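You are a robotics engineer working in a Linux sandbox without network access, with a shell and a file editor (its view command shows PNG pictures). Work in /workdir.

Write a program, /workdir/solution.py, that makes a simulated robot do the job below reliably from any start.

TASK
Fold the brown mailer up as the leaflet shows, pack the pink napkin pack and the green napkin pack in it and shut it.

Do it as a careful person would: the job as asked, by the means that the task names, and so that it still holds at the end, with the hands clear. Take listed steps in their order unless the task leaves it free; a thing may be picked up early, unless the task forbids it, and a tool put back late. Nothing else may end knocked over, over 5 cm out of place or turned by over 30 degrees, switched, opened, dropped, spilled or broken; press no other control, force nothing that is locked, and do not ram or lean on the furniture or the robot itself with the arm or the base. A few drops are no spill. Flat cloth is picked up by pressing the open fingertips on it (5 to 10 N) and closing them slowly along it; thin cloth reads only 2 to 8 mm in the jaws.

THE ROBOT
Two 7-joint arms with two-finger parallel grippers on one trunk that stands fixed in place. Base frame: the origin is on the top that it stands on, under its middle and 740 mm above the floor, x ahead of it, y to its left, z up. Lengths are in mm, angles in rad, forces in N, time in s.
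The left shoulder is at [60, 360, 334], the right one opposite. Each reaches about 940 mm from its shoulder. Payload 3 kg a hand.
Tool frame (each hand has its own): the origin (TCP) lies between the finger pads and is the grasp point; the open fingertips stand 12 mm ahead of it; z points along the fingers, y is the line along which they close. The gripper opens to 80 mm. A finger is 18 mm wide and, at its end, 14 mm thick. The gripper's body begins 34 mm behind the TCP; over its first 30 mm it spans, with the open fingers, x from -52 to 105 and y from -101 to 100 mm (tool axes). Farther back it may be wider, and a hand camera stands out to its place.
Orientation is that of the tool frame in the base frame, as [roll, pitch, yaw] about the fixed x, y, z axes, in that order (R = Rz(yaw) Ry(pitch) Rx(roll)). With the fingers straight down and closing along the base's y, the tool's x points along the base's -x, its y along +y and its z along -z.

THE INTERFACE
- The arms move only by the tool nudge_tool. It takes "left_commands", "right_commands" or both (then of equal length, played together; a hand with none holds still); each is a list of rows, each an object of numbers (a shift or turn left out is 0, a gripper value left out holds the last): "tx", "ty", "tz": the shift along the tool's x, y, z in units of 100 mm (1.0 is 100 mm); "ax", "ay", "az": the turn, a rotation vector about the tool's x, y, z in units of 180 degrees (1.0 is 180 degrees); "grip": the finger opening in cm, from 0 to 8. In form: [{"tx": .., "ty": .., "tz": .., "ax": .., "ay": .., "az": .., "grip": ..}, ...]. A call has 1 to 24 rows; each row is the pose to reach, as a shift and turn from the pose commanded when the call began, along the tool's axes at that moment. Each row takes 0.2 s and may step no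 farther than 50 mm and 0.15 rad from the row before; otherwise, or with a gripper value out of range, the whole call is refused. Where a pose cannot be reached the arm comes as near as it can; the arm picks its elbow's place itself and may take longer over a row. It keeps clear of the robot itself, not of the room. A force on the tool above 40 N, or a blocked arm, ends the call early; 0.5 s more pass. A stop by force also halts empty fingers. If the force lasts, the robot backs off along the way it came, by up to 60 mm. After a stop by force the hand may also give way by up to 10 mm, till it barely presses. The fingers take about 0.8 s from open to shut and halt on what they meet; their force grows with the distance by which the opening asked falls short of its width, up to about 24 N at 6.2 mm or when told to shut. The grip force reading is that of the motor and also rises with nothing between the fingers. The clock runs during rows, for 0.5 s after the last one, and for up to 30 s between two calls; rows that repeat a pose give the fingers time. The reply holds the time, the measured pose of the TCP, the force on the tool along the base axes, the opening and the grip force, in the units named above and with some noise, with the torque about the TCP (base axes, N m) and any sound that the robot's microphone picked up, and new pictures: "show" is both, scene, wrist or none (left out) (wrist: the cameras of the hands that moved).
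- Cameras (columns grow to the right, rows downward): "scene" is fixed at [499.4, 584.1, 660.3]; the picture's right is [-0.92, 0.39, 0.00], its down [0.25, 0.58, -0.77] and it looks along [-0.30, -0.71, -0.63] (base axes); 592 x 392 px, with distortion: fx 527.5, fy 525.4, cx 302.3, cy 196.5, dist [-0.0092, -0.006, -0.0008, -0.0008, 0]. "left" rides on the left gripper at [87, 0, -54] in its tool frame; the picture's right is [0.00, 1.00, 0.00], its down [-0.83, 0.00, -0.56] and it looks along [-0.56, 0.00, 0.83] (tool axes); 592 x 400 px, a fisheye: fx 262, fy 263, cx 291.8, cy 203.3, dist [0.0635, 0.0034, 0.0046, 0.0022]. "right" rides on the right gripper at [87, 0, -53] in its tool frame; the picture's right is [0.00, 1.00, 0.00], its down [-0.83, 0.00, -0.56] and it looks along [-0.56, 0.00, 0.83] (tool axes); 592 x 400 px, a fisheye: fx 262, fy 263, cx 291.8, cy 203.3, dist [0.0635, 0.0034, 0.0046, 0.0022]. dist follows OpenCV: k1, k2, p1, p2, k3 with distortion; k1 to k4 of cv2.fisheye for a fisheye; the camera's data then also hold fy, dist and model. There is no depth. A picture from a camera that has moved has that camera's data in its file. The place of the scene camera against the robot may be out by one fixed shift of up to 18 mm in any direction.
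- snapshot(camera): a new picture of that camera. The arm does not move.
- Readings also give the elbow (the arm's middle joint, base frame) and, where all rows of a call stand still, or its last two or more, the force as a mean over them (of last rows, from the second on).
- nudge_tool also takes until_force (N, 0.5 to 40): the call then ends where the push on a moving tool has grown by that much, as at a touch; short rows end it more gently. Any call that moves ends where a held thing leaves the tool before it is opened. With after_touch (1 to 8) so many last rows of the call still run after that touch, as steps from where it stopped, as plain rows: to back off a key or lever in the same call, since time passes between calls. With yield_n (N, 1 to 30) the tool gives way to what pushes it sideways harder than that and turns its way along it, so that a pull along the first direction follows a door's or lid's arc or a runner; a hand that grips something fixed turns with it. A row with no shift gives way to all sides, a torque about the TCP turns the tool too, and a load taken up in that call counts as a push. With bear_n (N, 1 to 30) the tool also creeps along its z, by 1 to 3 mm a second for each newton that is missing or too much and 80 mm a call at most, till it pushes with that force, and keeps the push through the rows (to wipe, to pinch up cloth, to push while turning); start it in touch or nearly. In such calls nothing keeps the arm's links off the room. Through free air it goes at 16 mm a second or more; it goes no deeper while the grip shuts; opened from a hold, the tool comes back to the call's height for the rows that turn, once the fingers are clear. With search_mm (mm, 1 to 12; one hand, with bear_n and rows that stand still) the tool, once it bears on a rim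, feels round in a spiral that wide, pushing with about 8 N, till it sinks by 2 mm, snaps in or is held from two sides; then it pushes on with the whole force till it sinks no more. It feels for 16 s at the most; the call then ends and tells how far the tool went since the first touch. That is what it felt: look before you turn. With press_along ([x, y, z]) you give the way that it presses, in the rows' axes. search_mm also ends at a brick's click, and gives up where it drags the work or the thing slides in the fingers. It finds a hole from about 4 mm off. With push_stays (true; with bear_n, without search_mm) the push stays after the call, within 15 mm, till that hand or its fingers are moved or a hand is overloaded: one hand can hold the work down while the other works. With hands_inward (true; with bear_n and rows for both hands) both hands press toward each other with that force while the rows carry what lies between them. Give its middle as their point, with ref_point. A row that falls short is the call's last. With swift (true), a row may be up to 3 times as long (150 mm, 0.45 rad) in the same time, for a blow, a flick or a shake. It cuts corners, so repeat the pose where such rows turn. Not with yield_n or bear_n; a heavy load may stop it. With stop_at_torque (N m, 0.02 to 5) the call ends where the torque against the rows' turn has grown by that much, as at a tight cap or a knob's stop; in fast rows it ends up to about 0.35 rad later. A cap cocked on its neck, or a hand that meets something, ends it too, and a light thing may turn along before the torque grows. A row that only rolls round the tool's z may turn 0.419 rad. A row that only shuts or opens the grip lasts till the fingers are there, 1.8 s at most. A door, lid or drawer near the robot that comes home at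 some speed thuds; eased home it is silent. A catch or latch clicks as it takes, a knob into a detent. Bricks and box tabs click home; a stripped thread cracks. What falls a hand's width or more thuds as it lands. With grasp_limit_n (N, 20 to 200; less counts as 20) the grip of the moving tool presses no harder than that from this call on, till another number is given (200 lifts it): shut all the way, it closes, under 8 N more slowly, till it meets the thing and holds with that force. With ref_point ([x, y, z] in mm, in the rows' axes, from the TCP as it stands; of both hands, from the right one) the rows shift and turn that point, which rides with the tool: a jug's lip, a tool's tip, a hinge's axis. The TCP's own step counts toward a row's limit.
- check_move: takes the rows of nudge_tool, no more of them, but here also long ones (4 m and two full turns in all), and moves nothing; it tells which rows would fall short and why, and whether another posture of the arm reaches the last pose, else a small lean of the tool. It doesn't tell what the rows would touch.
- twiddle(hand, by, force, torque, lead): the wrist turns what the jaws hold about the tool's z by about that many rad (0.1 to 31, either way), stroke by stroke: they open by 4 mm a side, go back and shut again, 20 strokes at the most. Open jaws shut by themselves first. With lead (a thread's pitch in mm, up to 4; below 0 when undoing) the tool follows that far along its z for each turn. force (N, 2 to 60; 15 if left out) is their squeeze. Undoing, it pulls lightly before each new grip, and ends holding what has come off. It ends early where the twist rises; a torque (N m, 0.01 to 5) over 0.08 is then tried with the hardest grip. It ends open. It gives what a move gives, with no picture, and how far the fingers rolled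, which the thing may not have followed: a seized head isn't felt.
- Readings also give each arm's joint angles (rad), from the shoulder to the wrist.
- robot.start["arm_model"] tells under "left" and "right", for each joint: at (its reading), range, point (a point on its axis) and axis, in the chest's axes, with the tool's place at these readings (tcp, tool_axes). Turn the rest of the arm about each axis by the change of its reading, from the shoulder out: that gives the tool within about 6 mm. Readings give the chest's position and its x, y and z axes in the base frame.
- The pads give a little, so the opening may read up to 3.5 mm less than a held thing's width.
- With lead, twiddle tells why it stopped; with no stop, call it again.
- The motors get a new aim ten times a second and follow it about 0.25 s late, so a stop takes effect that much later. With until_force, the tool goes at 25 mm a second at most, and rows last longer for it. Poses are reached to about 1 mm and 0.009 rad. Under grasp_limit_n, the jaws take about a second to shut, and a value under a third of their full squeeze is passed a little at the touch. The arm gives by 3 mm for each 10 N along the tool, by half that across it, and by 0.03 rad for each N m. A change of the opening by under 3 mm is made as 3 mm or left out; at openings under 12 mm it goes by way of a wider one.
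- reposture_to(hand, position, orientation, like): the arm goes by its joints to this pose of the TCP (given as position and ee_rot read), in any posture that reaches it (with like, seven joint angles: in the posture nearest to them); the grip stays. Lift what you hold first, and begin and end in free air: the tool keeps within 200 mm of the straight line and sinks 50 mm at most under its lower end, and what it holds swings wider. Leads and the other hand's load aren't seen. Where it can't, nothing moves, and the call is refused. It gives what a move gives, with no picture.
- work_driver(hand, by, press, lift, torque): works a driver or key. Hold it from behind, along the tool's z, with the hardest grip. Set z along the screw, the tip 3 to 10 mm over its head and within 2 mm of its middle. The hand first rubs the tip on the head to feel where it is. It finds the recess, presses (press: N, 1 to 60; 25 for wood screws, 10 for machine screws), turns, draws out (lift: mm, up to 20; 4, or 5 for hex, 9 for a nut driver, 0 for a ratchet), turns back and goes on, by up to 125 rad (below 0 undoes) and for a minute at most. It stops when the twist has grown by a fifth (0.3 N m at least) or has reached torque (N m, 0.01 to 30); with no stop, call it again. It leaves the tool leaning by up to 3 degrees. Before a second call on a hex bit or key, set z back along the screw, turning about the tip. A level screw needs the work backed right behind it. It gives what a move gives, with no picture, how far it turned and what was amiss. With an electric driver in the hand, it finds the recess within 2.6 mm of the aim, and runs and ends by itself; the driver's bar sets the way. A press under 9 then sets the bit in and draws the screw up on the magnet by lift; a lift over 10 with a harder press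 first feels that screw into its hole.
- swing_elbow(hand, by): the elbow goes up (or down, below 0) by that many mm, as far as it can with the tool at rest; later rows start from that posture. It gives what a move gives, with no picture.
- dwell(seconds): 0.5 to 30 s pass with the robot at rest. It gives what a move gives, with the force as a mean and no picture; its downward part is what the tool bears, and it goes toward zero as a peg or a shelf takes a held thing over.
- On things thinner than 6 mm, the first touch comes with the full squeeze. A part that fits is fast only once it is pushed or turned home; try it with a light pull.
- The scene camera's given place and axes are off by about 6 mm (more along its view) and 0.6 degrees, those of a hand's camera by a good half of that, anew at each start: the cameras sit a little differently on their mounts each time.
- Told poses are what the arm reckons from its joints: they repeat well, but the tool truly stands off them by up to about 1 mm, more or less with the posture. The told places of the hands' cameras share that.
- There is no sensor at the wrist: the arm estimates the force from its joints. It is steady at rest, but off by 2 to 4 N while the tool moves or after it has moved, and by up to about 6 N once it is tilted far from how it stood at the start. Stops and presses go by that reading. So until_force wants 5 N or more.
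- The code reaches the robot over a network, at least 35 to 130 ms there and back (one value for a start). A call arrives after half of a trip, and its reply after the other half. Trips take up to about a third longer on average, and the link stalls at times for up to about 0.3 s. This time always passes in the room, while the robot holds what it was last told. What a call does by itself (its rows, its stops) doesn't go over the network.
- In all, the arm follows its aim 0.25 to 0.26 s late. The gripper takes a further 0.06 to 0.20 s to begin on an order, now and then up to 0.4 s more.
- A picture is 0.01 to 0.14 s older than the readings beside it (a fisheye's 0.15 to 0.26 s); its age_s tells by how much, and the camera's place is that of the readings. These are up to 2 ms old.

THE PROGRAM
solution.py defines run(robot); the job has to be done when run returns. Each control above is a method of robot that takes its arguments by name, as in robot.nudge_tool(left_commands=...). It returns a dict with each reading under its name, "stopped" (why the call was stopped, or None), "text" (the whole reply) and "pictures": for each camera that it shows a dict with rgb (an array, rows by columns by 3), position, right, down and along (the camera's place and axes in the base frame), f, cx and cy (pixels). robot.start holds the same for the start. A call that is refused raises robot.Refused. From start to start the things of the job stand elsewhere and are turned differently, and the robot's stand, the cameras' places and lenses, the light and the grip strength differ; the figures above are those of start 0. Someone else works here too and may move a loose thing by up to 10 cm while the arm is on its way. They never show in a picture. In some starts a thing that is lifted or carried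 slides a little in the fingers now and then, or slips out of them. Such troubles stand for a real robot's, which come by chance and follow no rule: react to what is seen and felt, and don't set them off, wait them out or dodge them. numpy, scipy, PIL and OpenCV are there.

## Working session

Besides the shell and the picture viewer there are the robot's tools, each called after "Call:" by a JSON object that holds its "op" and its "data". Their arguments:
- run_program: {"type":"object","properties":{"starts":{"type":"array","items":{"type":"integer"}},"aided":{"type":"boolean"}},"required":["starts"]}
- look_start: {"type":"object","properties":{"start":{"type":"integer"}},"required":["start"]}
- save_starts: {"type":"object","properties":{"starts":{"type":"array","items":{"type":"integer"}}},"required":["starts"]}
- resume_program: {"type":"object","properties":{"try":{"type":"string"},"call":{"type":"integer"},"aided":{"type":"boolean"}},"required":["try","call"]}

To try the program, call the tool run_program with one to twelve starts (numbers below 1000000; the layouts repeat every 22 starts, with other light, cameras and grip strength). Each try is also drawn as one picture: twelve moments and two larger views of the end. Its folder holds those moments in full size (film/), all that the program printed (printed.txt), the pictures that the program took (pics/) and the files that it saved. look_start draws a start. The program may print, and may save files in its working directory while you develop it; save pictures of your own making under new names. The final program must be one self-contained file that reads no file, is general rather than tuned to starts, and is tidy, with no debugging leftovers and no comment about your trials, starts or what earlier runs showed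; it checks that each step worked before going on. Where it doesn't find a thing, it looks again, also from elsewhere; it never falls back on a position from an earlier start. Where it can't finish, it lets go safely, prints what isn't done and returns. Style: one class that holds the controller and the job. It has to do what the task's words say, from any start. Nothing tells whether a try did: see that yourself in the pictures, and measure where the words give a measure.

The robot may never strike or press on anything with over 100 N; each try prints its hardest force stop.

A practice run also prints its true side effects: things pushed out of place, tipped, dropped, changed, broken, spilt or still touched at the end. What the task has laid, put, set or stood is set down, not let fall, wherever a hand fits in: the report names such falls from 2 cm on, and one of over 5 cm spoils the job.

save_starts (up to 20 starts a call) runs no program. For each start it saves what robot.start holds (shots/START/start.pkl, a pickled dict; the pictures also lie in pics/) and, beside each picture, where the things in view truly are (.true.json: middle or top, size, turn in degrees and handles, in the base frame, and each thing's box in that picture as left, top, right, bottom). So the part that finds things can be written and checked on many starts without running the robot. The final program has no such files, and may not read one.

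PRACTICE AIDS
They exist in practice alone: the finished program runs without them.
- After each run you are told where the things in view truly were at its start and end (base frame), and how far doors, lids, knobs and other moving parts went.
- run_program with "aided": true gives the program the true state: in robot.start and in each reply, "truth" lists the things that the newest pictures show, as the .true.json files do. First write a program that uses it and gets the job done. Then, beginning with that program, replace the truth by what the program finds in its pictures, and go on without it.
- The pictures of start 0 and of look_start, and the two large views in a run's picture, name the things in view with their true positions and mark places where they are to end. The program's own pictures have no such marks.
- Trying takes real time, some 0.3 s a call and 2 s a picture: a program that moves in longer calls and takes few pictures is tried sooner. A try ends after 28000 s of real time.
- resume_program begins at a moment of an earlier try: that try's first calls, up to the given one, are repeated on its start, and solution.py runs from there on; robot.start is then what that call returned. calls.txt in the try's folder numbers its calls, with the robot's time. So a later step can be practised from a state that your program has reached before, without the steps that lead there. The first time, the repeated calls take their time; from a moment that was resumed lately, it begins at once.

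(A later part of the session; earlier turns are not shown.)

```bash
    def leave_wall(self, hand, stroke):
        self.move(hand, shifted(stroke[2], gap=36), step=10)
        self.move(hand, stroke[0], step=25)

    def haul(self, hand, stroke, joints, route):
        self.rest(OTHER[hand])
        self.take_wall(hand, stroke, joints)
        self.move(hand, [(frame @ stroke[2][0][0], 0) for frame in lying(route)], step=16, turn=4.5, frame=EYE)
        self.place = route[-1]
        self.leave_wall(hand, stroke)

    def prepare(self, tasks):
        """Bring the mailer to where one of the tasks can be done; give its hand and choices."""
        for _ in range(3):
            for place, task in self.stations(tasks)[:8]:
                if np.array_equal(place, self.place):
                    return task[0], self.plan(lying(place)[None], task)[1]
                haul = self.haul_plan(place)
                if haul:
                    self.haul(*haul)
                    self.find_mailer()
                    gap, choices = self.plan(lying(self.place)[None], task)
                    if gap[0] > 0:
                        return task[0], choices
                    break
        raise Setback("there is no place where the arms can do the next step")

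    # ---------------------------------------------------------------- folding

    def raise_front(self):
        ways = [self.front_strokes(x, camera) for x in (-35, 35, -70, 70) for camera in (1, -1)]
        frame = lying(self.place)[None]
        plans = [(self.plan(frame, (hand, list(zip(*ways)), [])), hand) for hand in HANDS]
        (gap, (_, (first, first_joints), (second, second_joints))), hand = max(plans, key=lambda plan: plan[0][0])
        if gap[0] < 0:
            raise Setback("no arm reaches the front wall")
        self.rest(OTHER[hand])
        above, near, touch, pinch, lift, away = first
        self.travel(hand, first_joints)
        self.move(hand, above + near, step=25)
        self.move(hand, touch, step=2)
        self.press(hand, 18)
        self.move(hand, pinch * 4, bear_n=18)
        self.move(hand, lift, turn=2.7, bear_n=18)
        self.wait(3)
        self.move(hand, away, step=15)
        self.angles["front wall"] = 24
        self.find_mailer()
        above, under, seize, swing, over, away = second
        self.travel(hand, second_joints)
        self.move(hand, above + under, step=12)
        self.move(hand, seize, step=3)
        self.grip(hand, 0)
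        self.move(hand, swing, turn=4)
        self.move(hand, over, step=1.5)
        self.wait(4)
        self.move(hand, away, step=12)
        self.angles["front wall"] = 83

    def raise_back(self):
        tasks = [(hand, [[mirrored(self.back_stroke(x, camera), side) for x in (20, 50) for camera in (1, -1)]],
                  [mirrored(self.back_hold(-50, x), side) for x in (-45, -100)])
                 for hand in HANDS for side in (SIDES[hand],)]
        hand, ((hold, hold_joints), (stroke, joints)) = self.prepare(tasks)
        holder = OTHER[hand]
        above, under, lift, upright, over, back, loose, away = stroke
        tilt, lower, change, base = hold[3:]
        self.rest(hand)
        self.take_wall(holder, hold, hold_joints)
        self.travel(hand, joints)
        self.move(holder, tilt, step=3, turn=2)
        self.move(hand, above + under, step=12)
        self.move(holder, lower, step=3, turn=2)
        self.grip(holder, 36)
        self.move(holder, change, step=25)
        self.move(holder, base, step=2)
        self.press(holder, 22)
        self.move(hand, lift, step=12)
        self.move(hand, upright[:1] * 4, step=3)
        self.move(hand, upright, step=12)
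        self.angles["back wall"] = 83
        self.move(holder, shifted(base, z=12) + shifted(base, y=-10, z=110), step=20)
        self.rest(holder)
        self.move(hand, over, step=12)
        self.wait(4)
        self.move(hand, back, step=20)
        self.move(hand, loose)
        self.move(hand, away, step=20)

    def side_task(self, side, strokes):
        sign = SIDES[side]
        return (side, [[mirrored(way, sign) for way in ways] for ways in strokes],
                [mirrored(self.side_hold(-70, lean), sign) for lean in (0, 22)])

    def fold_flap(self, hand, stroke, joints):
        above, start, fold, away = stroke
        self.travel(hand, joints)
        self.move(hand, above + start, step=15)
        self.move(hand, fold, step=8, turn=6)
        self.wait(4)
        self.move(hand, away, step=15)

    def fold_side(self, sides):
        strokes = [[self.front_ear_stroke()], [self.swing_stroke(94.8, 22, gap) for gap in (80, 30)], [self.roll_stroke()]]
        hand, ((hold, hold_joints), front, back, (roll, joints)) = self.prepare(
            [self.side_task(side, strokes) for side in sides])
        holder = OTHER[hand]
        self.rest(hand)
        self.take_wall(holder, hold, hold_joints)
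        self.press(holder, 20)
        self.fold_flap(hand, *front)
        self.angles[f"{hand} front ear"] = 88
        self.fold_flap(hand, *back)
        self.angles[f"{hand} back ear"] = 88
        above, under, lift, fold, down, squeeze, loose, away = roll
        self.travel(hand, joints)
        self.move(holder, hold[3], step=3, turn=2)
        self.move(hand, above + under, step=12)
        self.move(holder, hold[4], step=3, turn=2)
        self.press(holder, 15)
        self.move(hand, lift, step=9)
        self.move(hand, fold, step=5)
        self.move(hand, down, step=4)
        heard = ""
        for aim in squeeze:
            heard += self.move(hand, [aim] * 3, step=1.2, turn=2)
        print(heard)
        self.move(hand, loose)
        self.move(hand, away, step=20)
        self.angles.update({f"{hand} {name}": 90 for name in ("outer wall", "wall top", "inner wall")})
        self.leave_wall(holder, hold)
        return hand

E
cd ..; sed -i 's/ \* (1, -SIDES\[hand\] \* -1, 1)/ * (1, SIDES[hand], 1)/' parts/2_arm.py
sed -i 's/aloft = np.array(\[tipped((x, -SIDES\[hand\] \* y, 340)/aloft = np.array([tipped((x, -SIDES[hand] * y, 340)/' parts/3_move.py
cat > dbg.py <<'E'


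import pickle, glob, time, copy, sys
np.set_printoptions(precision=1, suppress=True, linewidth=200)
TNAME={n:'brown mailer '+n.replace('tuck','tuck flap').replace('wing','lid wing') for n in PANELS if n!='base'}
EDGES=[415,392,405,298,448,390,392,408,298,335,340,398,298,392,350,402,298,438,455,650,650,358]
LAY=[(261,-123),(234,10),(218,119),(165,172),(282,36),(220,10),(270,-132),(247,45),(116,182),(161,62),(187,-137),(277,-81),(151,169),(255,24),(145,-165),(204,-94),(119,187),(320,0),(273,-32),(14,196),(57,-189),(153,-26)]
def short(n): return ''.join(w[0] for w in n.split())+('d' if n=='lid' else '')
class Dev(MailerJob):
    VERB=1; AIDED=True
    def __init__(s,robot):
        super().__init__(robot); s.mock=type(robot).__name__=='Mock'; s.truth={}; s.log=[]; s.note(robot.start); s.n=0
        if s.mock:
            for h in HANDS: T=np.eye(4); T[:3,3],T[:3,:3]=robot.cmd[h]; s.aim[h]=T
            if getattr(robot,'state',None): s.__dict__.update(robot.state)
        elif robot.start['time_s']>0:
            for f in sorted(glob.glob('/workdir/runs/*/state.pkl'))[::-1]:
                old=pickle.load(open(f,'rb')); k=[i for i,r in enumerate(old) if r['key']==(robot.start['time_s'],list(robot.start['left_position']),list(robot.start['right_position']))]
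                if k: s.log=old[:k[-1]+1]; s.__dict__.update(copy.deepcopy(old[k[-1]]['state'])); print('state from',f); break
    def state(s): return copy.deepcopy({k:v for k,v in s.__dict__.items() if k not in('robot','reading','log','mock')})
    def mark(s,tag=None):
        if tag: print('== %s: call %d t%.0f cpu%.0f'%(tag,s.n,s.reading['time_s'],time.process_time()))
        if s.mock:
            if tag: s.robot.dump('/workdir/dev/ck/%s.pkl'%tag,s.state())
            return
        s.log.append(dict(key=(s.reading['time_s'],list(s.reading['left_position']),list(s.reading['right_position'])),state=s.state(),reading={k:v for k,v in s.reading.items() if k not in('pictures','arm_model','text')}))
        if tag: s.flush()
    def flush(s):
        if not s.mock: pickle.dump(s.log,open('state.pkl','wb'))
    def note(s,r):
        for t in r.get('truth') or []: s.truth[t['name']]=t
    def call(s,control,**a):
        r=super().call(control,**a); s.note(r); s.n+=1; return r
    def true_place(s): m=s.truth['brown mailer']; return np.array([*m['centre'][:2],m['yaw']],float)
    def true_angles(s): return {n:s.truth[t]['now'] for n,t in TNAME.items() if t in s.truth}
    def rep(s,tag,h=None):
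        if 'brown mailer' not in s.truth or s.place is None: return
        M=lying(s.place); p=s.true_place(); A=s.true_angles(); d=M[:2,:2].T@(p-s.place)[:2]; ch={n:v for n,v in A.items() if abs(v-getattr(s,'shown',{}).get(n,0))>1.4}; s.shown={**getattr(s,'shown',{}),**ch}
        o='%d %s M%+.0f%+.0f%+.0f'%(s.n,tag,*d,wrap(p[2]-s.place[2]))+(' tilt%d'%s.truth['brown mailer']['tilt'] if s.truth['brown mailer']['tilt'] else '')+' '+' '.join('%s=%.0f'%(short(n),v) for n,v in ch.items())
        if h: o+=' |%s F%.0f,%.0f,%.0f w%.1f'%(h[0],*(M[:3,:3].T@s.reading[h+'_contact_force']),s.opening(h)); e=distance(s.aim[h],s.measured(h)); o+=' e%.0f'%e[0] if e[0]>1.5 else ''
        if s.mock and s.VERB>1: o+=' '+str(s.robot.touched()).replace("'",'')
        print(o)
    def move(s,hand,leg,*a,**k):
        f=sys._getframe(1); tag=[n for n,v in f.f_locals.items() if v is leg]; tag=tag[0] if tag else f.f_code.co_name
        try: r=super().move(hand,leg,*a,**k)
        finally:
            s.mark()
            if s.VERB: s.rep(tag,hand)
        if r: print('   heard',r)
        return r
    def wait(s,t): super().wait(t); s.mark()
    def take_posture(s,hand,joints,like=None):
        super().take_posture(hand,joints,like); s.mark(); e=np.abs(s.joints(hand)-joints).max()
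        if e>.06 and s.VERB>1: print('   posture',hand,'off %.2f'%e,like is not None)
    def haul(s,hand,stroke,joints,route): print('haul',hand,route[0],route[8],route[-1]); super().haul(hand,stroke,joints,route)
    def prepare(s,tasks):
        h,c=super().prepare(tasks); print('prepared',h,s.place,'swivels',[round(float(x[1][2]),1) for x in c if x[0]],'gap %.0f'%max(s.plan(lying(s.place)[None],t)[0][0] for t in tasks)); return h,c
    def snap(s,c='scene'):
        if s.mock: s.robot.frames.append(s.robot.render())
        else: s.call('snapshot',camera=c); s.mark()
class Aided(Dev):
    def survey(s):
        s.place=s.true_place(); s.lay=int(np.argmin(np.linalg.norm(np.array(LAY)-s.place[:2],axis=1))); e=EDGES[s.lay]
        s.table=np.array([(1,0,e),(-1,0,760-e),(0,1,650),(0,-1,650)],float)
        s.furniture=[{19:(EYE,(370,-122,0),(563,298,265)),20:(EYE,(370,-521,0),(563,-101,265))}.get(s.lay,(EYE,(-330,-300,0),(-130,300,265)))]
        for c in COLOURS:
            t=s.truth.get(c+' napkin pack')
            if t: s.packs[c]=np.array([*t['centre'][:2],t['yaw']],float)
    def find_mailer(s):
        if not s.mock: s.snap()
        s.place=s.true_place(); s.angles.update(s.true_angles()); s.mark()
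E
cat > mk.sh <<'E'
#!/bin/bash
cd /workdir/dev; cat parts/*.py dbg.py $1 > ../solution.py
E
chmod +x mk.sh; mkdir -p ck
python3 - <<'E'
s=open('/workdir/dev/mock.py').read()
a=s.index("        if bear_n:\n"); b=s.index("        n=len(next(iter(C.values())))")
s=s[:a]+"        creep=0\n"+s[b:]
s=s.replace("""                s.solve(h,*B[h])
            stop=s.advance""","""                if bear_n:
                    z=B[h][1][:,2]; creep+=np.clip((bear_n+s.force(h)@z)*.2,-3,3); B[h]=(B[h][0]+z*creep,B[h][1])
                s.solve(h,*B[h])
            stop=s.advance""")
s=s.replace("dd=np.linalg.norm(B[h][0]-s.cmd[h][0]);","dd=np.linalg.norm(B[h][0]+creep*B[h][1][:,2]-s.cmd[h][0]);")
s=s.replace("base=dict(s.cmd); stop=None;","base={**s.cmd,**{h:v for h,v in s.bore.items() if h in C}}; [s.bore.pop(h,0) for h in C]; stop=None;")
s=s.replace("        s.idle(.5); return s.reply(stop,show)","        s.idle(.5)\n        if bear_n: b=s.d.body(h+'_hand'); s.bore[h]=(b.xpos*1000,b.xmat.reshape(3,3).copy())\n        return s.reply(stop,show)")
s=s.replace("s.locked=set();","s.bore={}; s.locked=set();")
s=s.replace("def dump(s,f): pickle.dump(dict(","def dump(s,f,state=None): pickle.dump(dict(state=state,bore=s.bore,").replace("s.grip=o['grip']","s.grip=o['grip']; s.state=o['state']; s.bore=o['bore']")
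s=s.replace("if len(sys.argv)>2: r.load(sys.argv[2],float(sys.argv[3]))","if len(sys.argv)>2: r.restore('/workdir/dev/ck/%s.pkl'%sys.argv[2])")
s=s.replace("ns['run'](r); r.film();","\n    try: ns['run'](r)\n    finally: r.frames.append(r.render()); r.film()\n   ").replace("exec(open('/workdir/solution.py').read(),ns); \n","exec(compile(open('/workdir/solution.py').read(),'/workdir/solution.py','exec'),ns)\n")
s=s.replace("        if e>1: raise Refused('no posture')","        s.bore.pop(h,0)\n        if e>1: raise Refused('no posture')")
open('/workdir/dev/mock.py','w').write(s)
E
cat > x1.py <<'E'
def run(robot):
    j=Aided(robot); j.VERB=2
    try:
        j.survey(); j.raise_front(); j.find_mailer(); j.mark('F')
    finally: j.flush()
E
./mk.sh x1.py; python3 mock.py 18
```

```text
3 raise_front M+0+0+0  |l F0,0,0 w80.0 {}
4 touch M+0+0+0  |l F0,0,0 w80.0 {}
5 press M+0+0+0  |l F0,-1,18 w79.9 {base|left_f: 8.9}
6 raise_front M+0+3+0  |l F0,-2,16 w72.2 {front wall|left_f: 0.9, base|left_f: 8.3}
7 lift M+0+2+0  |l F-0,4,18 w68.3 {base|left_f: 9.4, front wall|left_f: 0.5}
9 away M+0+3+0  |l F0,0,0 w80.0 {}
11 raise_front M+0+0+0  |l F-0,-1,1 w40.0 {}
12 seize M+1+6-1  |l F0,0,0 w-0.6 {}
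13 grip M+1+6-1  |l F0,0,0 w-0.9 {}
14 swing M+1+6-1  |l F0,0,0 w-0.1 {}
15 over M+1+6-1  |l F0,0,0 w16.0 {}
17 away M+1+6-1  |l F0,0,0 w30.0 {}
== F: call 17 t41 cpu8
real 7.586032152175903
```

```bash
cd /workdir; ls; ls dev dev/parts; wc -l dev/parts/* dev/*.py; cat dev/mk.sh
```

```text
dev
pics
runs
shots
solution.py
start0
v
dev:
cam.py
ck
dbg.py
e1.py
e10.py
e11.py
e12.py
e13.py
e14.py
e15.py
e16.py
e2.py
e3.py
e4.py
e5.py
e6.py
e7.py
e8.py
e9.py
geo.py
kin.py
lib0.py
log.pkl
mk.sh
mock.py
mont.py
parts
pl.py
t1.py
t2.py
x1.py

dev/parts:
1_head.py
2_arm.py
3_move.py
5_strokes.py
6_job.py
   194 dev/parts/1_head.py
   216 dev/parts/2_arm.py
   108 dev/parts/3_move.py
   120 dev/parts/5_strokes.py
   199 dev/parts/6_job.py
    26 dev/cam.py
    71 dev/dbg.py
    14 dev/e1.py
    29 dev/e10.py
    16 dev/e11.py
    31 dev/e12.py
    11 dev/e13.py
    13 dev/e14.py
    14 dev/e15.py
    10 dev/e16.py
    25 dev/e2.py
    25 dev/e3.py
    35 dev/e4.py
    35 dev/e5.py
    26 dev/e6.py
    34 dev/e7.py
    33 dev/e8.py
    15 dev/e9.py
   104 dev/geo.py
    81 dev/kin.py
   100 dev/lib0.py
   264 dev/mock.py
    12 dev/mont.py
   102 dev/pl.py
    19 dev/t1.py
     5 dev/t2.py
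     5 dev/x1.py
  1992 total
#!/bin/bash
cd /workdir/dev; cat parts/*.py dbg.py $1 > ../solution.py
```

```bash
cd /workdir/dev; cat parts/1_head.py parts/2_arm.py
```

```text
"""Fold a roll-end mailer, pack two napkin packs in it and shut it, with two arms.

Lengths are in mm, joint angles in rad and all other angles in degrees. Poses are 4 x 4
matrices. The mailer's frame lies under the middle of its base, y towards the lid, z up.
A stroke is a list of legs, and a leg is a list of (tool pose, finger opening).
"""
import itertools

import cv2
import numpy as np
from scipy.optimize import least_squares
from scipy.spatial.transform import Rotation

HANDS = ("left", "right")
OTHER = {"left": "right", "right": "left"}
SIDES = {"left": -1, "right": 1}
UP = np.array([0.0, 0.0, 1.0])
EYE = np.eye(4)
FLIP_X = np.diag([-1.0, 1, 1, 1])
FLIP_Y = np.diag([1.0, -1, 1, 1])


def unit(vector):
    vector = np.asarray(vector, float)
    return vector / np.linalg.norm(vector, axis=-1, keepdims=True)


def cos_sin(angle):
    return np.cos(np.radians(angle)), np.sin(np.radians(angle))


def pose(point=(0, 0, 0), turn=(0, 0, 0)):
    """The pose with this origin and rotation vector."""
    result = np.eye(4)
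    result[:3, :3] = cv2.Rodrigues(np.radians(np.array(turn, float)))[0]
    result[:3, 3] = point
    return result


def about(point, turn):
    """A turn about an axis through a point."""
    return pose(point, turn) @ pose(np.negative(point))


def lying(place):
    """Poses on the table for places (..., 3) given as x, y and yaw."""
    place = np.asarray(place, float)
    cos, sin = cos_sin(place[..., 2])
    result = np.tile(EYE, place.shape[:-1] + (1, 1))
    result[..., 0, 0] = result[..., 1, 1] = cos
    result[..., 1, 0], result[..., 0, 1] = sin, -sin
    result[..., :2, 3] = place[..., :2]
    return result


def carry(frame, points):
    """Points (n, 3) of one or more frames, in the frames' parent."""
    return points @ frame[..., :3, :3].swapaxes(-1, -2) + frame[..., None, :3, 3]


def grid(*axes):
    return np.array(list(itertools.product(*axes)), float)


def wrap(angle):
    return (angle + 180) % 360 - 180


def tool(tip, along, camera):
    """The tool pose with the middle of the fingertips at tip."""
    along = unit(along)
    camera = unit(camera - along * (along @ camera))
    result = np.eye(4)
    result[:3] = np.column_stack([camera, np.cross(along, camera), along, tip - 12 * along])
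    return result


def jaws(point, lean, toward, camera, across=0):
    """A hand that closes along toward and leans that way; point lies across from its tips' middle."""
    toward = np.array([*toward, 0.0])
    cos, sin = cos_sin(lean)
    tip = np.asarray(point) - across * (cos * toward - sin * UP)
    return tool(tip, -sin * toward - cos * UP, camera * np.cross(toward, UP))


def tipped(point, lean, toward):
    """A hand that has its camera on the side toward and leans that way."""
    toward = np.array([*toward, 0.0])
    cos, sin = cos_sin(lean)
    return tool(np.asarray(point, float), -sin * toward - cos * UP, toward)


def shifted(leg, x=0, y=0, z=0, gap=None):
    """A leg of one pose: the last pose of leg, shifted."""
    return [(pose((x, y, z)) @ leg[-1][0], leg[-1][1] if gap is None else gap)]


def mirrored(stroke, side):
    """A stroke written for the mailer's right side, on the given side."""
    return [[(FLIP_X @ aim @ FLIP_Y if side < 0 else aim, gap) for aim, gap in leg] for leg in stroke]


def distance(first, second):
    """The shift and the turn between two poses."""
    cos = (np.trace(first[:3, :3].T @ second[:3, :3]) - 1) / 2
    return np.linalg.norm(second[:3, 3] - first[:3, 3]), np.degrees(np.arccos(np.clip(cos, -1, 1)))


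def between(first, second, step, turn):
    """Evenly spaced poses after first, up to second."""
    count = int(max(1, np.ceil(np.max(np.divide(distance(first, second), (step, turn))))))
    swing = Rotation.from_matrix(first[:3, :3].T @ second[:3, :3]).as_rotvec(degrees=True)
    shift = second[:3, 3] - first[:3, 3]
    return [pose(shift * share) @ first @ pose(turn=swing * share)
            for share in np.arange(1, count + 1) / count]


# The right arm (the left one is its mirror image): joints, and balls that stand for its links.
SHOULDER = np.array([60.0, -360.0, 0.0])
LOWEST = np.array([-2.862, -1.728, -2.862, 0.105, -2.862, -0.576, -3.648])
HIGHEST = np.array([2.862, 1.728, 2.862, 3.037, 2.862, 3.124, 2.077])
JOINT_SIGN = np.array([1.0, 1, 1, -1, 1, -1, 1])
JOINT_ZERO = np.array([0, 0, 0, 0, 0, np.pi, np.pi / 4])
LINKS = [pose(turn=(twist, 0, 0)) @ pose((length, 0, offset)) for length, twist, offset in (
    (0, 0, 334), (0, -90, 0), (0, 90, 316), (82.5, 90, 0), (-82.5, -90, 384), (0, 90, 0), (88, 90, 0))]
FLANGE = pose((0, 0, 207.2), (0, 0, 135))
BALLS = np.array([  # link, x, y, z, radius
    (0, 0, 0, 30, 80), (0, 0, 0, 110, 62), (0, -90, 0, 20, 85),
    (1, 0, 0, -150, 57), (1, 0, -40, -75, 62), (1, 0, -75, 0, 66),
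    (2, 0, 0, 0, 60), (2, 0, 0, 75, 66), (2, 0, -75, 40, 62), (2, 0, -170, 0, 57),
    (3, 0, 0, -90, 57), (3, 41, 30, -45, 62), (3, 82, 60, 0, 64),
    (4, 0, 0, 60, 64), (4, -41, 55, 30, 62), (4, -82, 115, 0, 57),
    (5, 0, 10, -215, 57), (5, 0, 45, -165, 44), (5, 0, 76, -120, 35), (5, 0, 95, -70, 38),
    (5, 0, 70, 0, 54), (5, 0, 97, -5, 50),
    (6, 0, 0, 5, 57), (6, 44, 15, 0, 54), (6, 88, -15, 0, 50), (6, 88, 45, 0, 51),
    (7, 0, 0, 78, 49), (7, 55, 55, 84, 24),
    (8, 0, 0, -70, 38), (8, 0, 36, -70, 38), (8, 0, -36, -70, 38), (8, 0, 70, -58, 34),
    (8, 0, -70, -58, 34), (8, 0, 72, -80, 34), (8, 0, -72, -80, 34), (8, -40, 0, -70, 26),
    (8, 94, 0, -70, 21), (8, 62, 0, -84, 15), (8, 0, 30, -12, 26), (8, 0, -30, -12, 26)], float)
BALL_LINK, BALL_RADIUS = BALLS[:, 0].astype(int), BALLS[:, 4]
BALL_CENTRE = np.column_stack([BALLS[:, 1:4], np.ones(len(BALLS))])
ROOT, OUTER, WRIST, HAND = BALL_LINK <= 2, BALL_LINK >= 3, BALL_LINK >= 5, BALL_LINK == 8
SWIVELS = (0, -0.35, 0.35, -0.7, 0.7, -1.1, 1.1)
HOME = tipped((170, -750, 320), 0, (-1, 0))
AMPLE = 22  # a clearance that needs no bettering

# Obstacles are boxes: frame, lowest corner, highest corner.
POST = [(EYE, (-44, -44, 0), (44, 44, 80)), (EYE, (-100, -32, 75), (55, 32, 110)),
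        (EYE, (-20, -20, 0), (20, 20, 1000))]
ARM_FEET = [(EYE, (-95, y - 90, 0), (135, y + 90, 300)) for y in (-360, 360)]

# The mailer's blank: for each panel its parent, a point and the axis of its crease, and its outline.
CARD = 3.0
PANELS = {
    "base": (None, None, None, [(-98.2, -59), (98.2, -59), (98.2, 59), (-98.2, 59)]),
    "front wall": ("base", (0, -59), (-1, 0), [(-94.8, -117.5), (94.8, -117.5), (94.8, -59), (-94.8, -59)]),
    "back wall": ("base", (0, 59), (1, 0), [(-94.8, 59), (94.8, 59), (94.8, 117.7), (-94.8, 117.7)]),
    "lid": ("back wall", (0, 117.7), (1, 0), [(-86, 117.7), (86, 117.7), (86, 232.3), (-86, 232.3)]),
    "tuck": ("lid", (0, 232.3), (1, 0), [(80.5, 232.3), (80.5, 264), (75, 278), (61, 284),
                                         (-61, 284), (-75, 278), (-80.5, 264), (-80.5, 232.3)])}
EAR = [(94.8, 61.5), (145, 61.5), (148, 64.5), (148, 98), (124, 112), (94.8, 114)]
SIDE_PANELS = {
    "front ear": ("front wall", [(x, -y) for x, y in EAR]),
    "back ear": ("back wall", EAR),
    "outer wall": ("base", [(98.2, -59.3), (157.3, -59.3), (157.3, 59.3), (98.2, 59.3)]),
    "wall top": ("{} outer wall", [(157.3, -55), (164.2, -55), (164.2, 55), (157.3, 55)]),
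    "inner wall": ("{} wall top", [(164.2, -55), (219.5, -52.5), (219.5, 52.5), (164.2, 55)]),
    "wing": ("lid", [(86, 121), (98, 125), (113, 136), (126, 152), (134.5, 168), (134.5, 206), (86, 224)])}
PANELS.update({
    f"{side} {name}": (parent.format(side), (sign * outline[0][0], 0), (0, -sign),
                       [(sign * x, y) for x, y in outline])
    for side, sign in SIDES.items() for name, (parent, outline) in SIDE_PANELS.items()})
SET = 0.595  # the share of its widest fold that a crease keeps
PACK = np.array([105.0, 52.0, 16.0])
COLOURS = ("pink", "green")


class Setback(Exception):
    """A step did not go as it should."""


class MailerJob:
    """The controller and the job."""

    def __init__(self, robot):
        self.robot = robot
        self.reading = dict(robot.start)
        self.aim = {hand: self.measured(hand) for hand in HANDS}
        self.place = None
        self.angles = dict.fromkeys(PANELS, 0.0)
        self.packs = {}
        self.table = None
        self.furniture = []

    # ---------------------------------------------------------------- the arms' model

    @staticmethod
    def link_frames(joints):
        """The frames of the right arm's links and tool for postures (..., 7)."""
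        angle = joints * JOINT_SIGN + JOINT_ZERO
        frames = np.empty(joints.shape[:-1] + (9, 4, 4))
        frames[..., 0, :, :] = pose(SHOULDER)
        for index, link in enumerate(LINKS):
            parent = frames[..., index, :, :]
            frame = (parent.reshape(-1, 4) @ link).reshape(parent.shape)
            cos, sin = np.cos(angle[..., index, None]), np.sin(angle[..., index, None])
            frames[..., index + 1, :, 0] = frame[..., 0] * cos + frame[..., 1] * sin
            frames[..., index + 1, :, 1] = frame[..., 1] * cos - frame[..., 0] * sin
            frames[..., index + 1, :, 2:] = frame[..., 2:]
        frames[..., 8, :, :] = frames[..., 7, :, :] @ FLANGE
        return frames

    @staticmethod
    def as_right(hand, frame):
        return FLIP_Y @ frame @ FLIP_Y if hand == "left" else frame

    def follow(self, hand, joints, goal, rounds=3, free=np.ones(7)):
        """The postures that the arm takes on its way to goal, and by how much they miss it."""
        goal = self.as_right(hand, goal)
        for done in range(rounds + 1):
            frames = self.link_frames(joints)
            tcp = frames[..., 8, :, :]
            shift = goal[..., :3, 3] - tcp[..., :3, 3]
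            if done == rounds:
                askew = np.abs(tcp[..., :3, :3] - goal[..., :3, :3]).max((-1, -2))
                return joints, np.linalg.norm(shift, axis=-1) + 100 * askew
            turn = np.cross(tcp[..., :3, :3], goal[..., :3, :3], axis=-2).sum(-1) / 2
            axes = frames[..., 1:8, :3, 2] * (JOINT_SIGN * free)[:, None]
            arms = tcp[..., None, :3, 3] - frames[..., 1:8, :3, 3]
            effect = np.concatenate([np.cross(axes, arms) / 1000, axes], -1)
            wanted = np.concatenate([shift / 1000, turn], -1)[..., None]
            step = (effect @ np.linalg.solve(effect.swapaxes(-1, -2) @ effect + 3e-5 * np.eye(6), wanted))[..., 0]
            joints = joints + step / np.maximum(1, 2 * np.abs(step).max(-1, keepdims=True))

    def posture(self, hand, goal, swivel):
        """Elbow-up postures for goal, with the upper arm rolled by swivel."""
        own = self.as_right(hand, goal)
        wrist = own[..., :3, 3] - 207 * own[..., :3, 2] - SHOULDER
        reach = np.hypot(wrist[..., 0], wrist[..., 1])
        joints = np.zeros(np.broadcast(reach, swivel).shape + (7,))
        joints[..., 1] = np.clip((reach - 480) / 350, -0.7, 1.2)
        joints[..., 0] = np.arctan2(wrist[..., 1], wrist[..., 0]) - 0.9 * np.asarray(swivel)
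        joints[..., 2] = swivel
        joints[..., 3] = np.clip(3.7 - reach / 340, 0.8, 2.8)
        joints[..., 5] = np.pi - joints[..., 1] - joints[..., 3]
        axes = self.link_frames(joints)[..., 8, :3, :3].swapaxes(-1, -2) @ own[..., :3, :3]
        joints[..., 6] = np.arctan2(axes[..., 1, 0] - axes[..., 0, 1], axes[..., 0, 0] + axes[..., 1, 1])
        joints, _ = self.follow(hand, joints, goal, 9, np.arange(7) != 2)
        middle = (LOWEST[6] + HIGHEST[6]) / 2
        joints[..., 6] = middle + np.radians(wrap(np.degrees(joints[..., 6] - middle)))
        return joints

    def joints(self, hand):
        return np.array(self.reading[f"{hand}_joint angles"], float)

    def balls(self, hand, joints):
        frames = self.link_frames(joints)[..., BALL_LINK, :3, :]
        return np.einsum("...kij,kj->...ki", frames, BALL_CENTRE) * (1, SIDES[hand], 1)

    @staticmethod
    def ball_gaps(first, second, first_radius=BALL_RADIUS, second_radius=BALL_RADIUS):
        squares = ((first ** 2).sum(-1)[..., None] + (second ** 2).sum(-1)[..., None, :]
                   - 2 * first @ second.swapaxes(-1, -2))
        return np.sqrt(np.maximum(squares, 0)) - first_radius[:, None] - second_radius

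    @staticmethod
    def box_gap(points, radius, boxes):
        """The least distance of balls (..., n, 3) from the boxes; below 0 inside."""
        least = np.full(points.shape[:-2], 999.0)
        for frame, low, high in boxes:
            local = (points - frame[..., None, :3, 3]) @ frame[..., :3, :3]
            out = np.maximum(np.subtract(low, local), local - high)
            gap = np.linalg.norm(np.maximum(out, 0), axis=-1) + np.minimum(out.max(-1), 0) - radius
            least = np.minimum(least, gap.min(-1, initial=999))
        return least

    def clearance(self, joints, balls):
        """How far postures keep from their joints' ends, themselves, the table and the furniture."""
        arm = OUTER & ~HAND
        own = self.ball_gaps(balls[..., WRIST, :], balls[..., ROOT, :], BALL_RADIUS[WRIST], BALL_RADIUS[ROOT])
        return np.min([400 * np.minimum(joints - LOWEST, HIGHEST - joints).min(-1), own.min((-1, -2)),
                       (balls[..., arm, 2] - BALL_RADIUS[arm]).min(-1),
                       self.box_gap(balls[..., OUTER, :], BALL_RADIUS[OUTER], POST + self.furniture)], 0)

    def apart(self, first, second):
        """The distance between the arms; a stroke itself keeps the two hands apart."""
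        return (self.ball_gaps(first, second) + 60 * np.outer(HAND, HAND)).min((-1, -2))

    # ---------------------------------------------------------------- the mailer's model

    @staticmethod
    def panel_frames(angles):
        """For each panel, what takes it from the flat blank to its place in the mailer's frame."""
        frames = {None: EYE}
        for name, (parent, point, axis, _) in PANELS.items():
            fold = about((*point, CARD / 2), np.array([*axis, 0]) * angles[name]) if parent else EYE
            frames[name] = frames[parent] @ fold
        return frames

    def outlines(self, angles, step=30):
        """Points round each panel, in the mailer's frame."""
        frames, points = self.panel_frames(angles), {}
        for name, (*_, outline) in PANELS.items():
            corners = np.array([(x, y, CARD / 2) for x, y in outline])
            points[name] = carry(frames[name], np.vstack([
                np.linspace(start, end, int(np.linalg.norm(end - start) / step) + 1, endpoint=False)
                for start, end in zip(corners, np.roll(corners, -1, 0))]))
        return points

    def card_boxes(self, frame, shrink=0):
        """Boxes round the panels that stand up."""
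        return [(frame, points.min(0) + shrink, points.max(0) - shrink)
                for points in self.outlines(self.angles).values() if points[:, 2].max() > 20]

    def pack_boxes(self, but=None):
        return [(lying(place), PACK * (-0.5, -0.5, 0), PACK * (0.5, 0.5, 1))
                for colour, place in self.packs.items() if colour != but]

    def on_table(self, points):
        """How far points (..., 2 or 3) lie inside the table's edges."""
        return (self.table[:, 2] - points[..., :2] @ self.table[:, :2].T).min(-1)

    def room(self, places):
        """How much room the mailer has at these places, and how safely it lies on the table."""
        frames = lying(places)
        points = np.vstack(list(self.outlines(self.angles).values()))
        weight = carry(frames, points.mean(0)[None])[..., 0, :]
        standing = carry(frames, points[points[:, 2] > 8])
        return np.min([self.on_table(weight) - 10, self.on_table(frames[..., :3, 3]) - 10,
                       self.box_gap(carry(frames, points), 0, self.furniture),
                       self.box_gap(standing, 0, POST + ARM_FEET)], 0)

    # ---------------------------------------------------------------- planning

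    @staticmethod
    def landmarks(stroke):
        """Enough poses along a stroke to plan it by."""
        aims = [aim for leg in stroke for aim, _ in leg]
        fine = [aims[0]] + [aim for pair in zip(aims, aims[1:]) for aim in between(*pair, 25, 7)]
        kept = [fine[0]]
        for aim in fine:
            if np.max(np.divide(distance(kept[-1], aim), (45, 13))) > 1 or aim is fine[-1]:
                kept.append(aim)
        return np.array(kept)

    def sweep(self, hand, paths, frames, joints=None):
        """Clearance, first posture and balls for tool paths (n, k, 4, 4), for each swivel."""
        if joints is None:
            joints = self.posture(hand, paths[:, None, 0], SWIVELS)
        first, swept, least = joints, [], 999
        arm = OUTER & ~HAND
        for index in range(paths.shape[1]):
            joints, miss = self.follow(hand, joints, paths[:, None, index])
            balls = self.balls(hand, joints)
            card = self.card_boxes_near(frames[:, None, min(index, frames.shape[1] - 1)])
            least = np.minimum(least, np.min([
                self.clearance(joints, balls), np.where(miss > 3, -miss, 999),
                self.box_gap(balls[..., arm, :], BALL_RADIUS[arm], card) + 12], 0))
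            swept.append(balls)
        return least, first, np.stack(swept, 2)

    def card_boxes_near(self, frame):
        key = tuple(self.angles.values())
        if getattr(self, "boxes_for", None) != key:
            self.boxes_for, self.boxes = key, self.card_boxes(EYE)
        return [(frame, low, high) for _, low, high in self.boxes]

    def options(self, hand, frames, ways):
        """Sweeps of all ways to make a stroke, as (clearance, way, first posture, balls)."""
        found = []
        for way in ways:
            least, first, swept = self.sweep(hand, frames[:, None] @ self.landmarks(way), frames[:, None])
            found += [(least[:, index], way, first[:, index], swept[:, index]) for index in range(len(SWIVELS))]
        return found

    def plan(self, frames, task):
        """The clearance that a task leaves at each frame, and the best choices at the first one.

        A task is the working hand, the ways to make each of its strokes, and the ways in which
        the other hand may hold the mailer meanwhile (none: it rests).
        """
        hand, strokes, holds = task
        work = [self.options(hand, frames, ways) for ways in strokes]
        resting = self.balls(OTHER[hand], self.home_posture())
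        holders = self.options(OTHER[hand], frames, holds) or [
            (np.full(len(frames), 999.0), None, [None], np.tile(resting, (len(frames), 1, 1, 1)))]
        best, chosen = np.full(len(frames), -999.0), None
        for least, hold, hold_posture, hold_balls in holders:
            least, choice = np.minimum(least, 2 * AMPLE), [(hold, hold_posture[0])]
            for options in work:
                top, pick = np.full(len(frames), -999.0), None
                for own, way, posture, balls in options:
                    value = np.minimum(own, least)
                    live = value > np.maximum(top, best)
                    if live.any():
                        gap = self.apart(balls[live][:, :, None], hold_balls[live][:, None, -3:]).min((1, 2))
                        value[live] = np.minimum(value[live], gap)
                        if live[0] and value[0] > top[0]:
                            pick = (way, posture[0])
                        top[live] = np.maximum(top[live], value[live])
                least = np.minimum(least, top)
                choice.append(pick)
            if least[0] > best[0]:
                chosen = choice
            best = np.maximum(best, least)
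        return best, chosen

    def home_posture(self):
        return self.posture("right", HOME, 0)
```

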